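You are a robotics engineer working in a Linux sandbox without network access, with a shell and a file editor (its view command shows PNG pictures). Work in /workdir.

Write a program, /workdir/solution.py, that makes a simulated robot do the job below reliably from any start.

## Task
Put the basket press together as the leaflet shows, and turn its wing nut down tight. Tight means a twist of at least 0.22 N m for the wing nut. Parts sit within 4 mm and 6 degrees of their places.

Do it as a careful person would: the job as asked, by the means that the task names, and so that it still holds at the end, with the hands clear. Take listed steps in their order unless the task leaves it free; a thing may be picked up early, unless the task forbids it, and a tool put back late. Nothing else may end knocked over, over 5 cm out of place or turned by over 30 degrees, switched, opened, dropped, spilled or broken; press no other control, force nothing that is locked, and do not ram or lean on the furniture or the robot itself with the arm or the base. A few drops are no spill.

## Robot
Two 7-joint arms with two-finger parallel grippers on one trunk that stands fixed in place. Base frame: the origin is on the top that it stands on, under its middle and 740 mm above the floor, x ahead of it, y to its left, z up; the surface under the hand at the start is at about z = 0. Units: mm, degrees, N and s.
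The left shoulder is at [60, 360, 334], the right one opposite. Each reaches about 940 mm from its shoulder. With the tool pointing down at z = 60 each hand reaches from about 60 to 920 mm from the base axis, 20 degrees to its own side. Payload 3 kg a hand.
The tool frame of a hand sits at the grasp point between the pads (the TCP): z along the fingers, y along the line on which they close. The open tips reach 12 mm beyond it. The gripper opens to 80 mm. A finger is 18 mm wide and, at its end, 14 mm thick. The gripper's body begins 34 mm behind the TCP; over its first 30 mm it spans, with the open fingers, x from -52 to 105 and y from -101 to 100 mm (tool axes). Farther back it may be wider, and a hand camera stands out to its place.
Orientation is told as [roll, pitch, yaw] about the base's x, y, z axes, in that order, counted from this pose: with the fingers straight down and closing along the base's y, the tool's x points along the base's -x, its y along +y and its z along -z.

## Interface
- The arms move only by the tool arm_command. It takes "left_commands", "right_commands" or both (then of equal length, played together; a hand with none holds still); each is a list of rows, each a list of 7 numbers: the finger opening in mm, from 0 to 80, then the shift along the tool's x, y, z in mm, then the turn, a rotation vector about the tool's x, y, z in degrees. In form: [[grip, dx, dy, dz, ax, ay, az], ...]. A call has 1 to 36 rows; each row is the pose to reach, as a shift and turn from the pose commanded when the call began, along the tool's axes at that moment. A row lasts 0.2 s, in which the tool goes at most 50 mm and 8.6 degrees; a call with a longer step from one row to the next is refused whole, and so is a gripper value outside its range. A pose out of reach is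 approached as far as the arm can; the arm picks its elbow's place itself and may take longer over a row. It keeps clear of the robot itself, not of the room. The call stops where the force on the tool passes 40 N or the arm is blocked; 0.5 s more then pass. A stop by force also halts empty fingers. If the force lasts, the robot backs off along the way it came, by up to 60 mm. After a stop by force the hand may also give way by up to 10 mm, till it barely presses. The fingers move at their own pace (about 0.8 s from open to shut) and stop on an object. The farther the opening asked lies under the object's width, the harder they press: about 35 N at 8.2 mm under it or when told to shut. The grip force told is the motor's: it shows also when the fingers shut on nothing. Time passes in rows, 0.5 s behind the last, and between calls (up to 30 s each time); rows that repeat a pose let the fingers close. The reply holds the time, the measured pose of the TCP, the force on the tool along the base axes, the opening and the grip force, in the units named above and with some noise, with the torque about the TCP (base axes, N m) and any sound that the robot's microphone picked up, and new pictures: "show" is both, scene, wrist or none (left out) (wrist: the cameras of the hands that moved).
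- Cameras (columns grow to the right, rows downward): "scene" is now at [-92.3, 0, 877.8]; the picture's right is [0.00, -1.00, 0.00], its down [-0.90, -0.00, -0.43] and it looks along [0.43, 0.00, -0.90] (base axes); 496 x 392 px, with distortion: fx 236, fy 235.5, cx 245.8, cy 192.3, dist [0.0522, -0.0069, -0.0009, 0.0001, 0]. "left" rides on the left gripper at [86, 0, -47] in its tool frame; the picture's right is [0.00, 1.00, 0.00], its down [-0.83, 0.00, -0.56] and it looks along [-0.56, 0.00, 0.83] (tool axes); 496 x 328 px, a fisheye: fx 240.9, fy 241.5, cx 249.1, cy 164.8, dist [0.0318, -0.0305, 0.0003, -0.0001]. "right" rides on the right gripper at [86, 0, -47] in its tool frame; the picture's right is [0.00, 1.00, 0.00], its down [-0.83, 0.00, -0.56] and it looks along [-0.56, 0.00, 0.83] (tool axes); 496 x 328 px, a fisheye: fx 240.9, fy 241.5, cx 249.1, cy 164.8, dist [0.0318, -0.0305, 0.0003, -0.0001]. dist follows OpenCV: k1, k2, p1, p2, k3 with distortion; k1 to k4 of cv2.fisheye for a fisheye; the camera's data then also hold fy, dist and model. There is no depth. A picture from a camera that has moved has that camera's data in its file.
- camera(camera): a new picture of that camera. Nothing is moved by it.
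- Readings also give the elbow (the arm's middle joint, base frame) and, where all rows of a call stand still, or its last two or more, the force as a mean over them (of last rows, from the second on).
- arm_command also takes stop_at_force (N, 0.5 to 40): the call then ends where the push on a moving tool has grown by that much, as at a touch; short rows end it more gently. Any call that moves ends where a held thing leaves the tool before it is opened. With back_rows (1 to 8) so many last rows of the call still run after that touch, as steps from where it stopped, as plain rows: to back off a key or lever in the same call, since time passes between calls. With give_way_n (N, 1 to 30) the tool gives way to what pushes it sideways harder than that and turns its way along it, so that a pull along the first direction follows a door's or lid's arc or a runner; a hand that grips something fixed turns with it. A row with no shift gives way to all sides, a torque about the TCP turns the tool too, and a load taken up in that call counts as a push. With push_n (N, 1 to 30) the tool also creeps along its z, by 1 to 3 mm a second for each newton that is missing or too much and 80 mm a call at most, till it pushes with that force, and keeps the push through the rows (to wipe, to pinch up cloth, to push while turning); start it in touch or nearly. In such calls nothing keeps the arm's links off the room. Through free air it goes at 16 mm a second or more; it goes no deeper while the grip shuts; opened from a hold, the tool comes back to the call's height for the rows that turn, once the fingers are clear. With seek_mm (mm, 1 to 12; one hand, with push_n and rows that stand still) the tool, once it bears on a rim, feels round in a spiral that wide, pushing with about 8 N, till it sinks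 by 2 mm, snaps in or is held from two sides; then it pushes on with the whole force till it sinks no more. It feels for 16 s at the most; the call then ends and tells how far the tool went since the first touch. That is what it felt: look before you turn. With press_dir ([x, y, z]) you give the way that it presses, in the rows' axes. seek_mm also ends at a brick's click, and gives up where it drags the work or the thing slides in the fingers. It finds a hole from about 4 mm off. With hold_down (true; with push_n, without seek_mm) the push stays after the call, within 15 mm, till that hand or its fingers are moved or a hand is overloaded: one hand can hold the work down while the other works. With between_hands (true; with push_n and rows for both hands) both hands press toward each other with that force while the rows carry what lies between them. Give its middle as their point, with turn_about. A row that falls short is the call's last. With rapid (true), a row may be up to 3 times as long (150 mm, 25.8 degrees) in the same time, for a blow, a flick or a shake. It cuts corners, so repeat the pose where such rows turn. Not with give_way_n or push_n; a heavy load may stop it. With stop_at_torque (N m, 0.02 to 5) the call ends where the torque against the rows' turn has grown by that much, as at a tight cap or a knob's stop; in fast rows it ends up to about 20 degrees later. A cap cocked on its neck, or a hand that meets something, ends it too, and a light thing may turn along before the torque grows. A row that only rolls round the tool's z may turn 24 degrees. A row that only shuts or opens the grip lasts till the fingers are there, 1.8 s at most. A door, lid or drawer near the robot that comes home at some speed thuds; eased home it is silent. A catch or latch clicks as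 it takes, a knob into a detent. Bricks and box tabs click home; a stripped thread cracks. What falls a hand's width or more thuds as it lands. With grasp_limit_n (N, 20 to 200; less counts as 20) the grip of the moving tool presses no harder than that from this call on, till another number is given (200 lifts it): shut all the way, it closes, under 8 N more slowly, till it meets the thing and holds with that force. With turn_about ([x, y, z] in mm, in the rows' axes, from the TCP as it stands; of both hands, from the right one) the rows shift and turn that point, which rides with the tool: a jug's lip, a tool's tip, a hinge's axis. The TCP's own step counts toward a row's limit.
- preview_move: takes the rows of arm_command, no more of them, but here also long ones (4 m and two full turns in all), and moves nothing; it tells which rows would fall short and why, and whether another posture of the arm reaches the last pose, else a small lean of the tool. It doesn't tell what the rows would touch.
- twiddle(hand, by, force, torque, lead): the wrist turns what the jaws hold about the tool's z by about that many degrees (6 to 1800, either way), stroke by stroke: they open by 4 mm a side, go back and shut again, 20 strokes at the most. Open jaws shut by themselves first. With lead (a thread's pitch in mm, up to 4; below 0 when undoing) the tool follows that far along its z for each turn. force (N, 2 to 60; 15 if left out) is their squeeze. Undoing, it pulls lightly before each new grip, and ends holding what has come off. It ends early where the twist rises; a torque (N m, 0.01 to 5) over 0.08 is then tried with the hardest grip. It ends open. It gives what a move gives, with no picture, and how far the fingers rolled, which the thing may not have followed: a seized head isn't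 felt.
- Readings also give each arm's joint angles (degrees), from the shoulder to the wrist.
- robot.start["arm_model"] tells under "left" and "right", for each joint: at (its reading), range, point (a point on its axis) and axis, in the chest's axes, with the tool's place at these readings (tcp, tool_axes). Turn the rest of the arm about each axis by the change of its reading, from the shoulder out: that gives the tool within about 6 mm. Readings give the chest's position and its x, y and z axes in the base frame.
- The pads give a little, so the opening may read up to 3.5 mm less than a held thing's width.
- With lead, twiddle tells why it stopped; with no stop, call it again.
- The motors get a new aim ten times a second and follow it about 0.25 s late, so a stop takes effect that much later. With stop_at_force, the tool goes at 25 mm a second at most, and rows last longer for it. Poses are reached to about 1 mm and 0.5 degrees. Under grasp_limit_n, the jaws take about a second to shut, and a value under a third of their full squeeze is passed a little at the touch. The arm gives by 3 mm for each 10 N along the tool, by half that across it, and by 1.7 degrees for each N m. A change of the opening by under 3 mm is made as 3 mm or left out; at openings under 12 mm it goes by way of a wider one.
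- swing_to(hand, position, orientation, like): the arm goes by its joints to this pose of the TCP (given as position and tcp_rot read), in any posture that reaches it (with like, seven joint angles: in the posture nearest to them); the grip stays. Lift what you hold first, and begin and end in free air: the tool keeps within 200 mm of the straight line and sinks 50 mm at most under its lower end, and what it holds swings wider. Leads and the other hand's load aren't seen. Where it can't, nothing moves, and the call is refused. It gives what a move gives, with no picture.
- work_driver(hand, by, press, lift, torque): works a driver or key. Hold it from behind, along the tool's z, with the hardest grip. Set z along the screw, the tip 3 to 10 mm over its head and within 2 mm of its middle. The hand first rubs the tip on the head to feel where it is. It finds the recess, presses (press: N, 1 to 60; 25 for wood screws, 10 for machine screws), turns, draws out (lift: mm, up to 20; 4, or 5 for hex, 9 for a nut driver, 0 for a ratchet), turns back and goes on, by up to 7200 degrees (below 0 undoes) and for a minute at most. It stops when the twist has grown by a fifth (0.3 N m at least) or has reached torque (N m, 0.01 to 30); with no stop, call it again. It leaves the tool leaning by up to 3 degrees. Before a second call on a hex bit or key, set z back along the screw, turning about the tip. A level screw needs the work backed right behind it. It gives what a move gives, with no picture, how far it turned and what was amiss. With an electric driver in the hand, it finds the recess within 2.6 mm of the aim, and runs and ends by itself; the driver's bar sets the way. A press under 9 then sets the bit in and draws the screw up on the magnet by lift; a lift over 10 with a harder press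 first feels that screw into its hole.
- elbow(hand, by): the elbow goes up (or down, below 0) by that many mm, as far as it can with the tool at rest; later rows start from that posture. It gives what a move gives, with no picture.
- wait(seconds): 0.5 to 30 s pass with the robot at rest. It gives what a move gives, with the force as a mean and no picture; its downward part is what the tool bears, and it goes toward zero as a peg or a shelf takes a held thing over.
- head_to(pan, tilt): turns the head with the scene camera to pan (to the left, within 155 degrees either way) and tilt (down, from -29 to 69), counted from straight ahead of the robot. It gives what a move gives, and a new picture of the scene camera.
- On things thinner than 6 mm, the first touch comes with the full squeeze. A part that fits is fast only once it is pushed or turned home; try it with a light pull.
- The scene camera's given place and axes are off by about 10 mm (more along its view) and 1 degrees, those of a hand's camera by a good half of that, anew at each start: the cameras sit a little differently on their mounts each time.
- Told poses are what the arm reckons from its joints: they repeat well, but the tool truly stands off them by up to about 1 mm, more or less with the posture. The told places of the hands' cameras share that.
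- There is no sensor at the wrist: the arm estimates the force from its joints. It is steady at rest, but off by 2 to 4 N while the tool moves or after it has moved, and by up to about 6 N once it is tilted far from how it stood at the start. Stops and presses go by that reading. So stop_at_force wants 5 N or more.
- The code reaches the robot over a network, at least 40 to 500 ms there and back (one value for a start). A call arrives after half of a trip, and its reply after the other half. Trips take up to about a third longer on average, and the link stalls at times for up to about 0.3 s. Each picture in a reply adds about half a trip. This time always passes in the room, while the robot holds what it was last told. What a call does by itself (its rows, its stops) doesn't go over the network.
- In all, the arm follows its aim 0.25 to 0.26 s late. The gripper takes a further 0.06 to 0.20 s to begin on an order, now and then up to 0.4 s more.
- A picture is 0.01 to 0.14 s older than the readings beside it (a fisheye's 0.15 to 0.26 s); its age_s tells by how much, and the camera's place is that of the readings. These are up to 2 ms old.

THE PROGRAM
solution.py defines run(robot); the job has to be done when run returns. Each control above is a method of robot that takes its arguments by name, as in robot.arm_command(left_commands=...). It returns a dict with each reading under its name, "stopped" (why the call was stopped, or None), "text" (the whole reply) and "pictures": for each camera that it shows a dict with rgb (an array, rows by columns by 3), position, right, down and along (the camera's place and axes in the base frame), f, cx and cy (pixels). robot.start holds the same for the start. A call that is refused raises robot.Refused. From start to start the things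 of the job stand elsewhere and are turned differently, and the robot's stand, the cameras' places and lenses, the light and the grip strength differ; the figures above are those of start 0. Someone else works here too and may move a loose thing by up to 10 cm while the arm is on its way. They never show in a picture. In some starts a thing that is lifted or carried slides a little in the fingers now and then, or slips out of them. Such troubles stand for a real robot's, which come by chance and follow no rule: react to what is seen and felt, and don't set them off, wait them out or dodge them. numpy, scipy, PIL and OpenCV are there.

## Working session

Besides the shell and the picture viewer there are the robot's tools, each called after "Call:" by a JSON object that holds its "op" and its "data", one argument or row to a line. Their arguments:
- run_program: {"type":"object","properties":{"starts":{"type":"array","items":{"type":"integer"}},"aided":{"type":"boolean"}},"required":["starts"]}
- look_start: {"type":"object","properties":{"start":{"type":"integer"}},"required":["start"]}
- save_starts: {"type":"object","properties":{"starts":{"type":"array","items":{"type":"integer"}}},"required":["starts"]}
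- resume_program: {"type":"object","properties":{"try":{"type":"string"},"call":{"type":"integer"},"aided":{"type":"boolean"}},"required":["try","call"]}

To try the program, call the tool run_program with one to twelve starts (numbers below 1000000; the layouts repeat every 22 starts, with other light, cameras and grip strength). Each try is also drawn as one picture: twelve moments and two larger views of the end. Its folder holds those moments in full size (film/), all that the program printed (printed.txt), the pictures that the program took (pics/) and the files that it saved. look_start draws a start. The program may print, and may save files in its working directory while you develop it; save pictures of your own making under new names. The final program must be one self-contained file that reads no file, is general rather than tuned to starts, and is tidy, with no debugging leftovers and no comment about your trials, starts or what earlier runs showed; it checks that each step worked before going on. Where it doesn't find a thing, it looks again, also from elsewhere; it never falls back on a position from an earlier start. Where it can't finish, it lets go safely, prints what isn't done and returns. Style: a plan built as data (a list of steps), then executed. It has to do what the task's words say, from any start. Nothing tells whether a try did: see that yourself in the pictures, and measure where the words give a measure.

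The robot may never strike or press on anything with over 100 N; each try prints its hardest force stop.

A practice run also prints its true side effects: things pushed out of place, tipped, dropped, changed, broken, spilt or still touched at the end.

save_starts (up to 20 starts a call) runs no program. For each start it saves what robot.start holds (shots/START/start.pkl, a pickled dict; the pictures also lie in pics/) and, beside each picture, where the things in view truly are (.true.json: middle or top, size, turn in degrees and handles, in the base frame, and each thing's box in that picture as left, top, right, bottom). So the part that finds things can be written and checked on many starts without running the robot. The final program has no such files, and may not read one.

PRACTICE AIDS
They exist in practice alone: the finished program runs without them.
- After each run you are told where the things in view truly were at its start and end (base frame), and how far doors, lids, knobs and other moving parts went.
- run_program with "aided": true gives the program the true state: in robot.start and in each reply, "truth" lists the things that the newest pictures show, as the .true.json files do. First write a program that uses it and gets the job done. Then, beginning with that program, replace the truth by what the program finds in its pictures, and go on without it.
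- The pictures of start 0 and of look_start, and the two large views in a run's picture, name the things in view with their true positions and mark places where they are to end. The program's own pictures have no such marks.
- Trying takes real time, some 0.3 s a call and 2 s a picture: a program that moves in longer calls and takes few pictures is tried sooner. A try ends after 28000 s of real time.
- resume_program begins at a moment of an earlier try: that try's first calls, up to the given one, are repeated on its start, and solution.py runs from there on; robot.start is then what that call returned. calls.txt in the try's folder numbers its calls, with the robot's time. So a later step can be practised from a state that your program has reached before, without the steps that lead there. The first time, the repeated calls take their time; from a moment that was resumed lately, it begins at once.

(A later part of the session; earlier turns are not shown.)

```bash
cd /workdir && cat src/55_job.py src/60_plan.py
```

```text
# ---------------------------------------------------------------- the job

TWIST_STOP, TWIST_WANTED = 0.45, 0.4  # with room for the noise of the torque reading


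class Job(Scout):
    """Handles the parts."""

    def __init__(self, robot):
        super().__init__(robot)
        self.carried, self.put_off, self.misses = None, Counter(), []

    def holds(self, carry):
        return -5 < self.opening(carry.hand) - carry.grip.width < 3

    def take(self, carry):
        name, hand, grip = carry.name, carry.hand, carry.grip
        shape, pose = self.things[name]
        tool = pose @ carry.taken @ grip.pose
        self.move(hand, grip=grip.opening, rest=0)
        self.go(hand, tool @ shift(z=-STAND_OFF), tool, lifted(tool))
        pose, score = follow(shape, pose, (4, 4, 2, 1.5, 1.5, 3), [self.look(hand)], self.others(name),
                             shift(*pose[:3, 3]))
        if score < 0.35:
            raise Trouble(f"the {name} is no longer where it was")
        self.set_part(name, pose)
        pose = self.things[name].pose
        tool = pose @ carry.taken @ grip.pose
        self.glide(hand, tool @ shift(z=-35))
        if self.feel(hand, tool, pace=3, force=8) < 4:
            self.move(hand, grip=0, rest=4)
        if not self.holds(carry):
            self.misses.append(carry)
            self.withdraw(hand, grip.opening)
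            raise Trouble(f"the fingers do not get hold of the {name}")
        tool = self.tool(hand)
        if shape is STAVE and abs(pose[2, 2]) > 0.9:
            # A wiggle keeps the light rack from coming up with the stave.
            self.run_through(hand, [shift(z=0.55 * k) @ tool @ shift(y=1.0 - k // 2 % 2 * 2) for k in range(1, 35)])
        if self.feel(hand, shift(z=30) @ tool if self.on_press(pose) else lifted(tool), pace=5, force=14) > 8:
            self.withdraw(hand, grip.opening)
            raise Trouble(f"the {name} is stuck")
        self.carried, self.held[hand] = carry, Thing(shape, inverse(tool) @ pose @ carry.taken)
        del self.things[name]
        self.check_hold(carry)

    def check_hold(self, carry):
        """Makes sure that the hand still holds its part, and sees how. Returns the view."""
        if not self.holds(carry):
            raise Trouble(f"the {carry.name} has slipped")
        view, (shape, pose) = self.look(carry.hand), self.held[carry.hand]
        pose, _ = follow(shape, view.tool @ pose, (2.5, 1, 3, 1.5, 6, 1.5), [view], self.others(), view.tool)
        self.held[carry.hand] = Thing(shape, inverse(view.tool) @ pose)
        return view

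    def bring(self, carry, target, entry):
        """Brings the held part over its target, in a posture from which it can be lowered to there."""
        tool = target @ carry.grip.pose
        above = shift(z=entry + HOVER) @ tool
        rise = min(entry, least_rise(self.others(), tool, carry.grip, entry))
        self.go(carry.hand, self.in_free_air(carry.hand, above), above, shift(z=rise) @ tool)

    def let_go(self, carry):
        if not self.holds(carry):
            raise Trouble(f"the {carry.name} has slipped")
        self.move(carry.hand, grip=loose_of(carry.grip), rest=3)
        self.held.clear()

    def withdraw(self, hand, opening):
        self.move(hand, grip=opening)
        self.glide(hand, self.tool(hand) @ shift(z=-STAND_OFF), pace=8)

    def set_down(self, carry):
        hand = carry.hand
        self.bring(carry, carry.target, 0)
        self.check_hold(carry)
        shape, in_hand = self.held[hand]
        tool = carry.target @ inverse(in_hand)
        self.glide(hand, shift(z=8) @ tool, pace=10)
        self.move(hand, shift(z=-3) @ tool, pace=0.8, stop_at_force=6)
        self.let_go(carry)
        self.things[carry.name] = Thing(shape, carry.target)
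        self.withdraw(hand, carry.grip.opening)

    def drag(self, name):
        """Slides a part that the fingers cannot get round into the open. Tells whether there is a way to."""
        plan = plan_drag(self, name)
        if plan is None:
            return False
        (hand, start, end), (shape, pose) = plan, self.things[name]
        way = end @ inverse(start)
        self.move(hand, grip=0, rest=0)
        self.go(hand, shift(z=25) @ start, start, end)
        self.feel(hand, shift(z=-12) @ start, force=6)
        self.move(hand, rest=8, push_n=7, press_dir=(-start[2, :3]).tolist())
        self.move(hand, way @ self.tool(hand), pace=3, stop_at_force=10)
        self.glide(hand, shift(z=35) @ self.tool(hand), pace=6)
        self.things[name] = Thing(shape, way @ pose)
        self.misses.clear()
        return True

    def sees_press(self, carry):
        """Looks at the held part and past it. Tells whether the press is seen where it is thought to be."""
        view = self.check_hold(carry)
        shape, pose = self.held[carry.hand]
        pose, score = track(PRESS, level(self.press), (1.5, 1.5, 1, 0.15, 0.15, 0.5), [view],
                            self.others("press") + [(shape, view.tool @ pose)], 2)
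        if score > SURE:
            self.set_press(pose)
        return score > SURE

    def aim(self, carry, seat):
        """Holds the part just over the way into a seat. Returns the tool's pose with the part in that seat."""
        hand, above = carry.hand, shift(z=part_of(carry.name).entry + HOVER)
        before = self.held[hand]
        self.glide(hand, above @ self.press @ seat @ inverse(before.pose), pace=12)
        self.sees_press(carry)
        if norm(six_of(inverse(before.pose) @ self.held[hand].pose)) > 2.5:
            # So near the press the part is half hidden: a slide counts only if it is seen from higher up too.
            self.held[hand] = before
            self.glide(hand, self.in_free_air(hand, self.tool(hand)), pace=12)
            self.check_hold(carry)
        tool = self.press @ seat @ inverse(self.held[hand].pose)
        self.glide(hand, above @ tool, pace=12)
        return tool

    def insert(self, carry):
        hand, part, seat = carry.hand, part_of(carry.name), inverse(self.press) @ carry.target
        self.bring(carry, self.press @ seat, part.entry)
        if not self.sees_press(carry):
            self.measure_press(hand)
            self.bring(carry, self.press @ seat, part.entry)
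            self.sees_press(carry)
        for dx, dy in ((0, 0), (0, 0), (2.5, 0), (-2.5, 0), (0, 2), (0, -2)):
            tool = self.aim(carry, seat @ shift(dx, dy))
            rise = min(least_rise(self.others(), tool, carry.grip, part.entry), part.entry - 4)
            inside = max(rise, part.entry - 10)
            if self.feel(hand, shift(z=inside) @ tool, pace=1.5) < 2.5:
                break
            self.glide(hand, self.in_free_air(hand, self.tool(hand)), pace=8)
            self.sees_press(carry)
        else:
            raise Trouble(f"the {carry.name} does not go in")
        if rise < inside:
            self.feel(hand, shift(z=rise + 1) @ tool, pace=4)
        self.let_go(carry)
        self.set_fitted(carry.name, seat)

    def push_home(self, name, hand):
        """Pushes a part down with the fingertips, and feels by that whether it sits at the right height."""
        shape, pose = self.things[name]
        seat = self.fitted.pop(name)
        top = placed(seat, shape.surface)[:, 2].max()
        tool = frame((*pose[:2, 3], 0), self.tool(hand)[:3, :3])
        tool[2, 3] = top - placed(tool, grid([-9, 9], [0], [12]))[:, 2].min()
        above = shift(z=SPINDLE_TOP + 8 - top if shape is HOOP else 8) @ tool
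        self.glide(hand, shift(z=above[2, 3] - self.tool(hand)[2, 3]) @ self.tool(hand), pace=8)
        self.move(hand, above, grip=part_of(name).push, rest=4)
        for force in (10, 22):
            excess = self.feel(hand, shift(z=-8) @ tool, pace=1.2, force=force) - 8
            if excess < 1.5:
                break
        print("  PUSHED", name, round(excess, 1))
        self.glide(hand, above, pace=8)
        self.glide(hand, above @ shift(z=-STAND_OFF))
        if abs(excess) > 2.5:
            raise Trouble(f"the top of the {name} is felt {excess:.0f} mm off its place")
        self.set_fitted(name, seat)

    def varied(self, usable):
        """The grips, with those that have missed ranked lower."""
        return [grip._replace(cost=grip.cost + 3 * sum(miss.grip.pose is grip.pose for miss in self.misses))
                for grip in usable]

    def plan_fit(self, name):
        part, seats = part_of(name), self.free_seats(name)
        seats = [seats[self.setbacks % len(seats)]] if part.shape is STAVE else seats
        targets = [self.press @ seat @ twin for seat in seats for twin in part.twins]
        return plan_carry(self, name, part, self.varied(part.grips), targets, part.entry)

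    def plan_shift(self, name):
        part = part_of(name)
        for targets in resting_places(self, name, self.things[name]):
            carry = plan_carry(self, name, part, self.varied(part.grips + part.pinches), targets, 0)
            if carry:
                return carry
        return None

    def on_press(self, pose):
        return norm((pose - self.press)[:2, 3]) < 100

    def seat_reached(self, name):
        """The seat in which a loose part happens to sit already, or None."""
        if not self.on_press(self.things[name].pose):
            return None
        self.measure_press(hand_for(self.press[:3, 3]))
        pose = inverse(self.press) @ self.things[name].pose
        seat = min(ON_THREAD if name == "nut" else self.free_seats(name), key=lambda seat: norm((pose - seat)[:3, 3]))
        return seat if norm((pose - seat)[:3, 3]) < 3 and abs(pose[2, 2]) > 0.995 else None

    def fit(self, name, look_first=True):
        """Puts a part in its seat; one that cannot be held for that as it lies is stood up elsewhere first."""
        for _ in range(8):
            if look_first:
                self.locate(name)
            seat = self.seat_reached(name)
            if seat is not None:
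                return self.set_fitted(name, seat)
            if len(self.misses) > 1 and self.drag(name):
                continue
            carry = self.plan_fit(name)
            if carry:
                self.take(carry)
                self.insert(carry)
                if part_of(name).push is None:
                    return self.withdraw(carry.hand, carry.grip.opening)
                return self.push_home(name, carry.hand)
            carry, look_first = self.plan_shift(name), True
            if carry:
                self.take(carry)
                self.set_down(carry)
            elif not self.drag(name):
                self.put_off[name] += 1
                raise Trouble(f"there is no way to take the {name}")
        raise Trouble(f"the {name} cannot be held so as to fit it")

    def fit_stave(self):
        """Fits one more stave: first one that lies on the press, then the standing ones, then the rest."""
        def rank(name):
            pose = self.things[name].pose if name in self.things else None
            if pose is None:
                return self.put_off[name], 0 if name in self.last_seen else 3
            return self.put_off[name], 0 if self.on_press(pose) else 1 if tilt_of(pose) < 15 else 2
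        name = min((name for name in STAVES if name not in self.fitted), key=rank)
        self.fit(name, look_first=self.setbacks > 0 or rank(name)[1] != 1)

    def sight_nut(self, hand):
        """Sees how high the nut is on the spindle and how its wings stand."""
        view, seat = self.look(hand), self.fitted.pop("nut")
        found = [track(NUT, self.press @ seat @ way, (0.7, 0.7, 2, 1, 1, 8), [view], self.others("nut"), 2)
                 for way in spun(20, whole=180)]
        pose = inverse(self.press) @ surest("nut on the spindle", sorted(found, key=lambda pair: -pair[1]))
        self.set_fitted("nut", frame((0, 0, pose[2, 3]), level(pose)[:3, :3]))
        return self.things["nut"].pose

    def screw(self, hand, by, pace, **options):
        """Turns the tool about its own axis, following the thread. Tells why it stopped short, if it did."""
        angles = np.linspace(0, by, min(34, math.ceil(abs(by) / pace)) + 1)[1:]
        return self.run_through(hand, [self.tool(hand) @ shift(z=angle * PITCH / 360) @ turn(z=angle)
                                       for angle in [*angles, by, by]], **options)

    def twist_held(self, hand):
        """Turns a little further and lets go. Returns the twist that the nut has stood."""
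        self.screw(hand, 4, 2)
        loaded = self.reply[hand + "_ft_torque"][2]
        self.move(hand, grip=72, rest=2)
        return loaded - self.reply[hand + "_ft_torque"][2]

    def turn_down(self, hand="right"):
        """Turns the nut by its hub in half turns, till it stands the twist wanted down on the collar."""
        if "nut" not in self.fitted:
            self.fit("nut")
        self.measure_press(hand)
        over = [self.things["nut"].pose @ way @ shift(z=STAND_OFF) @ FINGERS_DOWN for way in spun(30)]
        middle = min(over, key=lambda pose: self.choose_posture(hand, [pose])[1])
        self.go(hand, middle, middle @ shift(z=STAND_OFF))
        self.sight_nut(hand)
        self.feel(hand, middle @ shift(z=STAND_OFF - 3), pace=4)
        middle, tight = middle @ turn(z=EASY_POSTURE[6] - self.posture(hand)[6]), 0
        for _ in range(30):
            nut = self.sight_nut(hand)
            to_go = self.fitted["nut"][2, 3] - NUT_TIGHT_Z
            middle[:3, 3] = (nut @ shift(z=3))[:3, 3]
            wings = inverse(middle) @ nut
            start = (math.degrees(math.atan2(wings[1, 0], wings[0, 0])) + 120) % 180 - 120
            now = six_of(inverse(middle) @ self.tool(hand))[5]
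            self.run_through(hand, [middle @ turn(z=angle) for angle in np.linspace(now, start, 14)])
            self.move(hand, middle @ turn(z=start), grip=0, rest=4)
            if self.screw(hand, 110 - start, 5, stop_at_torque=TWIST_STOP, **({"push_n": 5} if to_go > 6.5 else {})):
                twist = self.twist_held(hand)
                print("  TWIST", round(twist, 2), round(to_go, 1))
                tight += (twist > TWIST_WANTED) + (twist > 1.5 * TWIST_WANTED)
            else:
                self.move(hand, grip=72, rest=0)
            if tight >= 2:
                break
        to_go = (inverse(self.press) @ self.sight_nut(hand))[2, 3] - NUT_TIGHT_Z
        self.withdraw(hand, 72)
        if tight < 2 or to_go > 3:
            raise Trouble(f"the nut is not tight on the collar, {to_go:.0f} mm above it")

    def free_hands(self):
        """Puts down a part that is still held, or notes where it was lost."""
        if not self.held:
            return
        carry = self.carried
        hand, (shape, in_hand) = carry.hand, self.held[carry.hand]
        places = resting_places(self, carry.name, Thing(shape, self.tool(hand) @ in_hand)) if self.holds(carry) else []
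        for targets in places:
            target = easiest(self, hand, ways_to_put(self.others(), targets, carry.grip, 0), 30)[1]
            if target is not None and self.held and self.holds(carry):
                with suppress(Trouble):
                    self.set_down(carry._replace(target=target))
        if self.held:
            if self.holds(carry):
                height = placed(self.tool(hand) @ in_hand, shape.surface)[:, 2].min()
                self.feel(hand, shift(z=-height) @ self.tool(hand), pace=5, force=6)
            self.held.clear()
            self.last_seen[carry.name] = self.tool(hand)[:2, 3]
            self.move(hand, grip=loose_of(carry.grip), rest=3)

    def carry_out(self, step):
        """Does a step of the plan, over again if it goes wrong. Tells whether it is done."""
        self.misses.clear()
        for self.setbacks in range(ATTEMPTS):
            try:
                step.action(self, *step.arguments)
                return True
            except (Trouble, self.robot.Refused) as trouble:
                print(f"Trouble when trying to {step.words}: {trouble}")
                self.free_hands()
        return False

    def stand_clear(self):
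        for hand in OTHER:
            with suppress(Trouble, self.robot.Refused):
                self.park(hand)
# ---------------------------------------------------------------- the plan

ATTEMPTS = 7
Step = namedtuple("Step", "words action arguments", defaults=[()])
PLAN = [
    Step("find the press", Job.find_press),
    Step("calibrate the left camera", Job.calibrate, ["left"]),
    Step("find the staves", Job.find_staves),
    Step("calibrate the right camera", Job.calibrate, ["right"]),
    Step("find the fittings", Job.find_fittings),
    Step("put the plate on the spindle", Job.fit, ["plate"]),
    Step("put the block on the plate", Job.fit, ["block"]),
    *[Step(f"fill stave slot {k + 1}", Job.fit_stave) for k in range(len(STAVES))],
    Step("put the hoop over the staves", Job.fit, ["hoop"]),
    Step("put the collar on the block", Job.fit, ["collar"]),
    Step("put the wing nut on the spindle", Job.fit, ["nut"]),
    Step("turn the wing nut down tight", Job.turn_down),
]


def run(robot):
    job, to_do = Job(robot), list(PLAN)
    while to_do and job.carry_out(to_do[0]):
        to_do.pop(0)
    job.stand_clear()
    print("Not done: " + "; ".join(step.words for step in to_do) if to_do else "The press is together, its nut tight.")
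```

```bash
cd /workdir && cat src/30_vision.py src/35_parts.py
```

```text
# ---------------------------------------------------------------- seeing

SIGHT_STEPS = np.r_[1, 2, 3.5, np.arange(5, 60, 2.5), np.arange(60, 200, 5.0)]
WOOD_RATIOS = np.float32([0.25, 0.38])  # log(red / green) and log(green / blue)


def sample(image, pixels, method=cv2.INTER_LINEAR):
    """The image's values at a two-dimensional array of pixel positions."""
    return cv2.remap(image, pixels.astype(np.float32), None, method)


def all_round(support, pixels):
    """The mean support of an outline's samples, in which its weakest quarter counts most."""
    way = pixels - pixels.mean(0)
    quarters = np.array_split(np.argsort(np.arctan2(way[:, 1], way[:, 0])), min(4, len(way)))
    return 0.6 * support.mean(0) + 0.4 * np.min([support[quarter].mean(0) for quarter in quarters], axis=0)


class View:
    """A picture from a hand's fisheye camera, with the poses of that camera (eye) and of the tool."""

    def __init__(self, picture, tool, mount, opening):
        self.lens, self.rgb, self.opening = picture, picture["rgb"], opening
        self.tool, self.eye, self.own = tool, tool @ mount, [(fingers(opening), tool)]
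        self.smooth = cv2.GaussianBlur(self.rgb.astype(np.float32), (0, 0), 0.7)
        rows, columns = np.indices(self.rgb.shape[:2])
        self.valid = np.hypot(columns - picture["cx"], rows - picture["cy"]) < 1.08 * picture["f"]
        self.valid[:3] = self.valid[-3:] = self.valid[:, :3] = self.valid[:, -3:] = False
        # Edge strength (0 to 1) and twice the edge's direction, as a vector for each pixel.
        level = np.log(self.smooth + 25)
        gx, gy = (cv2.Scharr(level, cv2.CV_32F, *order) / 32 for order in ((1, 0), (0, 1)))
        field = np.dstack([(gx * gx - gy * gy).sum(2), 2 * (gx * gy).sum(2)])
        self.field = field * (self.valid / ((gx * gx + gy * gy).sum(2) + 0.04 ** 2))[..., None]
        # Hue and saturation, freed of the camera's colour cast by way of the wood that fills most of any picture.
        ratios = -np.diff(np.log(self.smooth + 8), axis=2)
        wood = self.valid & (norm(ratios - WOOD_RATIOS) < 0.2)
        ratios += WOOD_RATIOS - np.median(np.vstack([ratios[wood], WOOD_RATIOS]), axis=0)
        self.hue, self.saturation = np.degrees(np.arctan2(ratios[..., 1], ratios[..., 0])), norm(ratios)

    def tinted(self, tint):
        """1 where the picture has this tint, 0 elsewhere."""
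        low, high, pale, deep = tint or (-999, 999, -9, 9)
        inside = np.minimum(np.minimum(self.hue - low, high - self.hue) / 4,
                            np.minimum(self.saturation - pale, deep - self.saturation) / 0.1)
        return (0.5 + inside).clip(0, 1) * self.valid

    def project(self, points, eye=None):
        eye = self.eye if eye is None else eye
        local = (points - eye[:3, 3]) @ eye[:3, :3]
        off_axis, k = np.hypot(local[..., 0], local[..., 1]) + 1e-9, self.lens["dist"]
        t = np.arctan2(off_axis, local[..., 2]).clip(max=1.5)
        bend = np.polyval([k[3], k[2], k[1], k[0], 1], t * t)
        scale = (t * bend / off_axis)[..., None] * (self.lens["f"], self.lens["fy"])
        return local[..., :2] * scale + (self.lens["cx"], self.lens["cy"])

    def shows(self, points):
        u, v = np.rint(self.project(points)).astype(int).T
        return self.valid[v.clip(0, self.valid.shape[0] - 1), u.clip(0, self.valid.shape[1] - 1)]

    def hidden(self, points, things):
        way = self.eye[:3, 3] - points
        steps = np.minimum(SIGHT_STEPS, norm(way)[:, None])
        sight = points[:, None] + unit(way)[:, None] * steps[..., None]
        return distance_to(things, sight, 1.0).min(1) < -0.15

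    def in_sight(self, points, others=()):
        return self.shows(points) & ~self.hidden(points, list(others) + self.own)

    def edges_of(self, shape, pose, others=()):
        """The shape's edge samples that this view shows, and how many it would show with nothing in the way."""
        edges = shape.outline(placed(inverse(pose), [self.eye[:3, 3]])[0])
        edges = edges[~self.hidden(placed(pose, edges[:, :3]), [(shape, pose)])]
        edges = edges[np.unique(self.project(placed(pose, edges[:, :3])) // 2, axis=0, return_index=True)[1]]
        return edges[self.in_sight(placed(pose, edges[:, :3]), others)], len(edges)

    def draw(self, edges, poses):
        """Where edge samples fall in the picture, and their normals there."""
        pixels = self.project(placed(poses, edges[:, :3]))
        along = unit(self.project(placed(poses, edges[:, :3] + 0.2 * edges[:, 3:])) - pixels)
        return pixels, along[..., ::-1] * (-1, 1)

    def support(self, edges, poses, blur=0.0):
        """For each pose, how well the picture shows an edge of the right direction at each sample."""
        pixels, normals = self.draw(edges, poses)
        seen = sample(cv2.GaussianBlur(self.field, (0, 0), blur) if blur else self.field, pixels)
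        nx, ny = normals[..., 0], normals[..., 1]
        return seen[..., 0] * (nx * nx - ny * ny) + seen[..., 1] * 2 * nx * ny

    def match(self, edges, pose, reach):
        """Pairs edge samples with the picture's edges: the points, the edges' pixels, normals and weights."""
        pixels, normals = self.draw(edges, pose)
        offsets = np.arange(-reach - 1, reach + 1.01, 0.25)
        across = sample(self.smooth, pixels[:, None] + normals[:, None] * offsets[:, None], cv2.INTER_CUBIC)
        slope = norm(across[:, 4:] - across[:, :-4]) / (across.mean((1, 2)) + 25)[:, None]
        before, here, after, offsets = slope[:, :-2], slope[:, 1:-1], slope[:, 2:], offsets[3:-3]
        strength = here ** 2 / (here ** 2 + 0.06 ** 2) * ((here >= before) & (here > after))
        best = np.arange(len(edges)), (strength * np.sqrt(here) * np.exp(-(offsets / reach) ** 2)).argmax(1)
        fine = (after - before)[best] / (2 * (2 * here - before - after)[best] + 1e-6)
        found = pixels + normals * (offsets[best[1]] + 0.25 * fine.clip(-1, 1))[:, None]
        return edges[:, :3], found, normals, strength[best]

    def misfit(self, match, pose, eye=None):
        points, found, normals, _ = match
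        return ((self.project(placed(pose, points), eye) - found) * normals).sum(1)


def least_misfit(misfit, weights, values, spread, tolerance):
    """Robust Gauss-Newton steps on values that are expected within spread of zero."""
    for _ in range(3):
        errors = misfit(values)
        slopes = np.stack([misfit(values + 0.01 * step) - errors for step in np.eye(len(values))], axis=1) / 0.01
        weighted = slopes.T * (weights / (1 + (errors / tolerance) ** 2))
        values = values - np.linalg.solve(weighted @ slopes + np.diag(spread ** -2.0),
                                          weighted @ errors + values / spread ** 2)
    return values


def edges_in(shape, pose, views, others):
    """The views that show the shape with the edges that they show, and the count to measure support by."""
    seen = [(view, *view.edges_of(shape, pose, others)) for view in views]
    count = max(sum(len(edges) for _, edges, _ in seen), 0.4 * max(whole for _, _, whole in seen))
    return [(view, edges) for view, edges, _ in seen if len(edges)], count


def tint_share(shape, poses, views, others):
    """For each of some poses near the first, the share of the shape that has its tint in the views."""
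    total, count = np.zeros(len(poses)), 1e-9
    for view in views:
        core = shape.core[view.in_sight(placed(poses[0], shape.core), others)]
        if len(core):
            total += sample(view.tinted(shape.tint), view.project(placed(poses, core))).sum(1)
            count += len(core)
    return total / count


def likeness(shape, pose, views, others=()):
    """Near 1 where the views show the shape at this pose, near 0 where they don't."""
    seen, count = edges_in(shape, pose, views, others)
    support = sum(len(edges) * all_round(view.support(edges, pose[None])[0], view.draw(edges, pose)[0])
                  for view, edges in seen) / count
    return float(support * min(1, tint_share(shape, pose[None], views, others)[0] / 0.6))


def track(shape, guess, spread, views, others=(), rounds=4, pivot=None):
    """The shape's pose and likeness, within about spread (shift and turn, in a pivot's or its own axes) of a guess."""
    spread, six, random = np.asarray(spread, float), np.zeros(6), np.random.default_rng(0)
    pivot = guess if pivot is None else pivot
    offset = inverse(pivot) @ guess

    def pose_at(values):
        return pivot @ step_of(values) @ offset
    for k in range(rounds):
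        trials = six + np.r_[np.zeros((1, 6)), random.normal(size=(400, 6))] * spread * 0.6 ** k
        poses = pose_at(trials)
        seen, count = edges_in(shape, poses[0], views, others)
        support = sum(view.support(edges, poses, 2.0 * 0.6 ** k).sum(1) for view, edges in seen) / count
        support += 0.5 * tint_share(shape, poses, views, others)
        six = trials[np.argmax(support - 0.001 * ((trials / spread) ** 2).sum(1))]
    seen, _ = edges_in(shape, pose_at(six), views, others)
    for reach in (3, 2, 1.5) if seen else ():
        matches = [(view, view.match(edges, pose_at(six), reach)) for view, edges in seen]
        six = least_misfit(lambda values: np.concatenate([v.misfit(match, pose_at(values)) for v, match in matches]),
                           np.concatenate([match[3] for _, match in matches]), six, spread, reach / 3)
    return pose_at(six), likeness(shape, pose_at(six), views, others)


def follow(shape, guess, spread, views, others=(), pivot=None):
    """As track, for a thing that has most likely stayed put: a shift, and then a turn, must match clearly better."""
    best = track(shape, guess, np.minimum(spread, 0.5), views, others, 0, pivot)
    for share in ((1, 1, 1, 0.1, 0.1, 0.1), 1):
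        pose, score = track(shape, guess, np.multiply(spread, share), views, others, 4, pivot)
        if score > best[1] + 0.1:
            best = pose, score
    return best


class Chart:
    """A view's edge field as a camera at the same place would have it when looking straight down."""

    SIZE, FOCUS = 900, 250.0

    def __init__(self, view, shape):
        self.view, self.shape, self.eye = view, shape, view.eye[:3, 3]
        slopes = (np.indices((self.SIZE, self.SIZE)) - self.SIZE / 2) / self.FOCUS
        pixels = view.project(self.eye + 300 * np.dstack([slopes[0], slopes[1], -np.ones_like(slopes[0])]))
        field = sample(cv2.GaussianBlur(view.field, (0, 0), 1.0), pixels).view(np.complex64)[..., 0]
        normal = np.sqrt(field)
        gx, gy = ((step[..., 0] * normal.real + step[..., 1] * normal.imag) for step in np.gradient(pixels, axis=(0, 1)))
        self.field = ((gx + 1j * gy) ** 2 / (gx * gx + gy * gy + 1e-12) * abs(field)).astype(np.complex64)
        self.field[[0, -1]] = self.field[:, [0, -1]] = 0
        self.tinted = sample(view.tinted(shape.tint), pixels)

    def values(self, image, points, xs, ys):
        """The image's values at each point (given from the eye), for each shift of a grid."""
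        i, j = (np.rint((points[:, [k]] + places) * self.FOCUS / -points[:, 2:] + self.SIZE / 2)
                .astype(int).clip(0, self.SIZE - 1) for k, places in enumerate((xs, ys)))
        return image[i[:, :, None], j[:, None, :]]

    def support(self, rest, xs, ys):
        """The support for the shape in a resting pose at each place of a small grid, and this view's weight."""
        rest, xs, ys = shift(xs.mean(), ys.mean()) @ rest, xs - xs.mean(), ys - ys.mean()
        edges, whole = self.view.edges_of(self.shape, rest)
        if len(edges) < 0.3 * whole:
            return 0.0, 0.0
        weight, edges = len(edges) / whole, edges[::1 + len(edges) // 70]
        points, tangents = placed(rest, edges[:, :3]) - self.eye, edges[:, 3:] @ rest[:3, :3].T
        along = unit(tangents[:, :2] - points[:, :2] * (tangents[:, 2:] / points[:, 2:]))
        facing = (-(along[:, 0] - 1j * along[:, 1]) ** 2).astype(np.complex64)
        # Less the mean direction, so that wood grain supports nothing.
        support = ((facing - facing.mean())[:, None, None] * self.values(self.field, points, xs, ys)).real
        support = all_round(support, points[:, :2] / points[:, 2:])
        tint = self.values(self.tinted, placed(rest, self.shape.core) - self.eye, xs, ys).mean(0)
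        return (support + 0.3) * tint - 0.3, weight


def overlaps(shape, pose, others):
    core = placed(pose, shape.core)
    return (distance_to(others, core, 5.0) < -0.5).mean() > 0.1 or placed(pose, shape.surface)[:, 2].min() < -6


def best_views(views, point, count=4):
    """The views that show a point from nearest."""
    showing = [view for view in views if view.shows(np.array([point]))[0]]
    return sorted(showing or views, key=lambda view: norm(view.eye[:3, 3] - point))[:count]


def search(shape, rests, area, views, others, count, crowd, pitch=3.0):
    """The likeliest poses of a shape that lies in one of the resting poses in the area; crowd at most on one spot."""
    def strips(start, end):
        return np.array_split(np.arange(start, end, pitch), math.ceil((end - start - 1) / (30 * pitch)))
    charts, found = {view: Chart(view, shape) for view in views}, []
    for xs in strips(*area[:2]):
        for ys in strips(*area[2:]):
            near = best_views(views, (xs.mean(), ys.mean(), 20))
            for rest in rests:
                votes = [charts[view].support(rest, xs, ys) for view in near]
                weight = sum(w for _, w in votes)
                if weight:
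                    score = sum(support * w for support, w in votes) / (weight + 0.5)
                    peaks = (score == cv2.dilate(score, np.ones((9, 9)))) & (score > max(-0.12, score.max() - 0.15))
                    found += [(score[i, j], shift(xs[i], ys[j]) @ rest) for i, j in np.argwhere(peaks)]
    best = []
    for _, pose in sorted(found, key=lambda item: -item[0]):
        if sum(norm(pose[:3, 3] - other[:3, 3]) < 25 for other in best) < crowd and not overlaps(shape, pose, others):
            best.append(pose)
        if len(best) == count:
            break
    return best


def sightings(shape, rests, play, area, views, others=(), count=6, crowd=2, guesses=()):
    """Where the shape may be in the area, as pairs of a pose and its likeness, the likeliest first."""
    guesses = [*guesses, *search(shape, rests, area, views, others, count, crowd)]
    tracked = [track(shape, guess, play, best_views(views, guess[:3, 3]), others) for guess in guesses]
    found = []
    for pose, score in sorted(tracked, key=lambda pair: -pair[1]):
        if not overlaps(shape, pose, [*others, *((shape, other) for other, _ in found)]):
            found.append((pose, score))
    return found


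def fit_mount(mount, views, press=None):
    """The camera's true pose on its hand, from the fingers and, if given, the press in its views."""
    spread = np.array([5, 5, 5, 0.6, 0.6, 0.6, 5, 5, 3, 0.1, 0.1, 3])
    values = np.zeros(12)
    for reach in (5, 4, 3, 2, 1.5):
        matches = []
        for view in views:
            view.eye = view.tool @ mount @ step_of(values[:6])
            matches.append((view, view.match(view.own[0][0].edges, view.tool, reach), view.tool))
            if press is not None:
                pose = press @ step_of(values[6:])
                matches.append((view, view.match(view.edges_of(PRESS, pose)[0][::2], pose, reach), None))

        def misfit(trial):
            camera = mount @ step_of(trial[:6])
            return np.concatenate([view.misfit(match, press @ step_of(trial[6:]) if pose is None else pose,
                                               view.tool @ camera) for view, match, pose in matches])
        values = least_misfit(misfit, np.concatenate([m[3] for _, m, _ in matches]), values, spread, reach / 3)
    mount = mount @ step_of(values[:6])
    for view in views:
        view.eye = view.tool @ mount
    return mount


def mount_from_fingers(mount, views):
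    """The camera's pose on its hand, searched for by where the pads stand in its views."""
    for view in views:
        view.eye = view.tool @ mount
    steps = np.arange(-18, 18.1, 1.2)
    shifts = step_of(np.c_[grid(steps, steps, steps), np.zeros((len(steps) ** 3, 3))])
    support = sum(view.support(view.own[0][0].edges, view.tool @ shifts, 1.0).sum(1) for view in views)
    return fit_mount(inverse(shifts[support.argmax()]) @ mount, views)
# ---------------------------------------------------------------- the parts, and how they can be held

# twins: the turns after which a part looks the same. lies: the ways in which it lies on a flat top.
# play: how far its pose may differ from these. seats: its places on the press.
# entry: how far it slides from its guide's mouth to its seat. push: the finger opening to push it home with.
# grips: those with which it can be fitted. pinches: further grips, with which it can only be moved.
Part = namedtuple("Part", "shape twins lies play seats entry push grips pinches")
# pose: the tool's, seen from the part. opening: that of the fingers as they come down on the part.
Grip = namedtuple("Grip", "pose width opening cost")


def spun(step, pose=np.eye(4), whole=360):
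    return [turn(z=angle) @ pose for angle in range(0, whole, step)]


def flipped(twins):
    return twins + [turn(y=180) @ twin for twin in twins]


def resting(shape, turns, heights=(0,)):
    """The poses of a shape, turned in these ways, whose lowest point is at one of the heights."""
    return [shift(z=height - placed(pose, shape.surface)[:, 2].min()) @ pose for pose in turns for height in heights]


def grips(at, width, leans=range(-165, 181, 15), backs=(0, 2), cost=0.0):
    """Grips that close along the y axis of a pose, with the tool drawn back from there by each of some lengths.

    The tool leans about that axis, with its camera upward if the lean is above 0.
    """
    return [Grip(at @ turn(y=lean) @ shift(z=back) @ FINGERS_DOWN, width, min(80, width + (10 if k else 16)), cost + k)
            for k, back in enumerate(backs) for lean in leans]


def askew(at, width, backs, cost):
    """Grips of every lean, also turned a little from the way that fits: the part turns as the fingers close."""
    return [grip for angle in (0, -12, 12)
            for grip in grips(at @ turn(z=angle), width, range(-170, 181, 10), backs, cost + abs(angle) / 8)]


UPRIGHT, ACROSS = np.eye(4), turn(z=90)
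PARTS = {
    "plate": Part(
        PLATE, twins=spun(15), lies=flipped([UPRIGHT]) + spun(45, turn(y=20)), play=(3, 3, 4, 7, 7, 0.1),
        seats=[shift(z=FLOOR_Z + 15)], entry=SPINDLE_TOP - FLOOR_Z, push=18,
        grips=grips(shift(z=15.5), 32, [45]) + grips(shift(z=13), 32, [0], cost=1),
        pinches=grips(shift(z=15.5), 32, [-20, 20, 35]) + grips(shift(z=-4), 72, backs=(0, 4))),
    "block": Part(
        BLOCK, twins=flipped(spun(15)), lies=[UPRIGHT] + spun(15, turn(y=90), 180), play=(3, 3, 3, 5, 5, 0.1),
        seats=[shift(z=FLOOR_Z + 65)], entry=SPINDLE_TOP - FLOOR_Z - 30, push=18,
        grips=grips(shift(z=28), 38, [0], (0, 6)) + grips(shift(z=15), 38, [45, -45, 60, 75, 90], (0, 4), cost=1),
        pinches=grips(shift(z=10), 38, [105, 120, 135], [3]) + grips(turn(x=90), 70, [0], (3, 12))),
    "stave": Part(
        STAVE, twins=flipped(spun(180)), play=(3, 3, 3, 7, 7, 10),
        lies=([way for lie in (UPRIGHT, turn(x=90), turn(y=90)) for way in spun(12, lie, 180)]
              + [way for lean in (20, 40, 60, 77) for way in spun(15, turn(x=lean))]),
        seats=[slot @ shift(z=FLOOR_Z + 42.5) for slot in SLOTS], entry=RING_Z - FLOOR_Z, push=0,
        grips=(grips(shift(z=42), 9, [0], [0]) + grips(shift(z=42.5), 9, [25, -25], [0], cost=2)
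               + grips(shift(z=41), 9, [45], [0], cost=5)),
        pinches=(grips(shift(z=30) @ ACROSS, 28, range(-20, 91, 10), (9.5, 12))
                 + grips(shift(z=30), 9, range(-20, 91, 10), (10, 16)) + grips(ACROSS, 28, [60, 90, 120, 135], (9.5, 12)))),
    "hoop": Part(
        HOOP, twins=spun(15), lies=[UPRIGHT] + spun(45, turn(y=18)), play=(3, 3, 4, 5, 5, 0.1),
        seats=[shift(z=FLOOR_Z + 81)], entry=11, push=80,
        grips=grips(shift(y=51, z=10.5), 16, [0]) + grips(shift(y=-51, z=10.5), 16, [0]),
        pinches=grips(shift(y=51, z=11), 16, [20, 40]) + grips(shift(y=-51, z=11), 16, [20, 40])),
    "collar": Part(
        COLLAR, twins=flipped(spun(15)), lies=[UPRIGHT] + spun(45, turn(y=28)), play=(2, 2, 4, 10, 10, 0.1),
        seats=[shift(z=FLOOR_Z + 105)], entry=SPINDLE_TOP - FLOOR_Z - 100, push=18,
        grips=grips(shift(z=8.5), 32, [0], (0, 2, 3.5)) + grips(shift(z=11), 32, [25, 45], cost=2),
        pinches=grips(UPRIGHT, 32, range(-75, 91, 15), (8, 12))),
    "nut": Part(
        NUT, twins=spun(180), lies=flipped(spun(15, whole=180)) + spun(15, turn(x=90)), play=(3, 3, 4, 12, 12, 8),
        seats=spun(15, shift(z=SPINDLE_TOP + 7.5), 180), entry=6, push=None,
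        grips=(grips(shift(z=2), 24, [0], (0, 4, 8)) + grips(shift(z=-1), 24, [-45, -25, 25, 45, 60], (4, 8), cost=1)
               + grips(shift(z=5) @ ACROSS, 58, [-25, 0, 25, 45, 55], (4, 8), cost=2.5)),
        pinches=(askew(shift(z=-1), 24, (5, 9), cost=0) + askew(shift(z=5) @ ACROSS, 58, (4, 7, 10), cost=1)
                 + askew(shift(23, 0, 6), 8, (5, 9), cost=2)
                 + askew(shift(23, 0, 3.5) @ turn(x=90), 21, (6, 10), cost=3))),
}
NUT_TIGHT_Z = FLOOR_Z + 123.5
ON_THREAD = [shift(z=NUT_TIGHT_Z + rise) for rise in range(10)]
STAVES = [f"stave {k + 1}" for k in range(len(SLOTS))]
FITTINGS = ["plate", "collar", "nut", "hoop", "block"]


def part_of(name):
    return PARTS[name.split()[0]]
```

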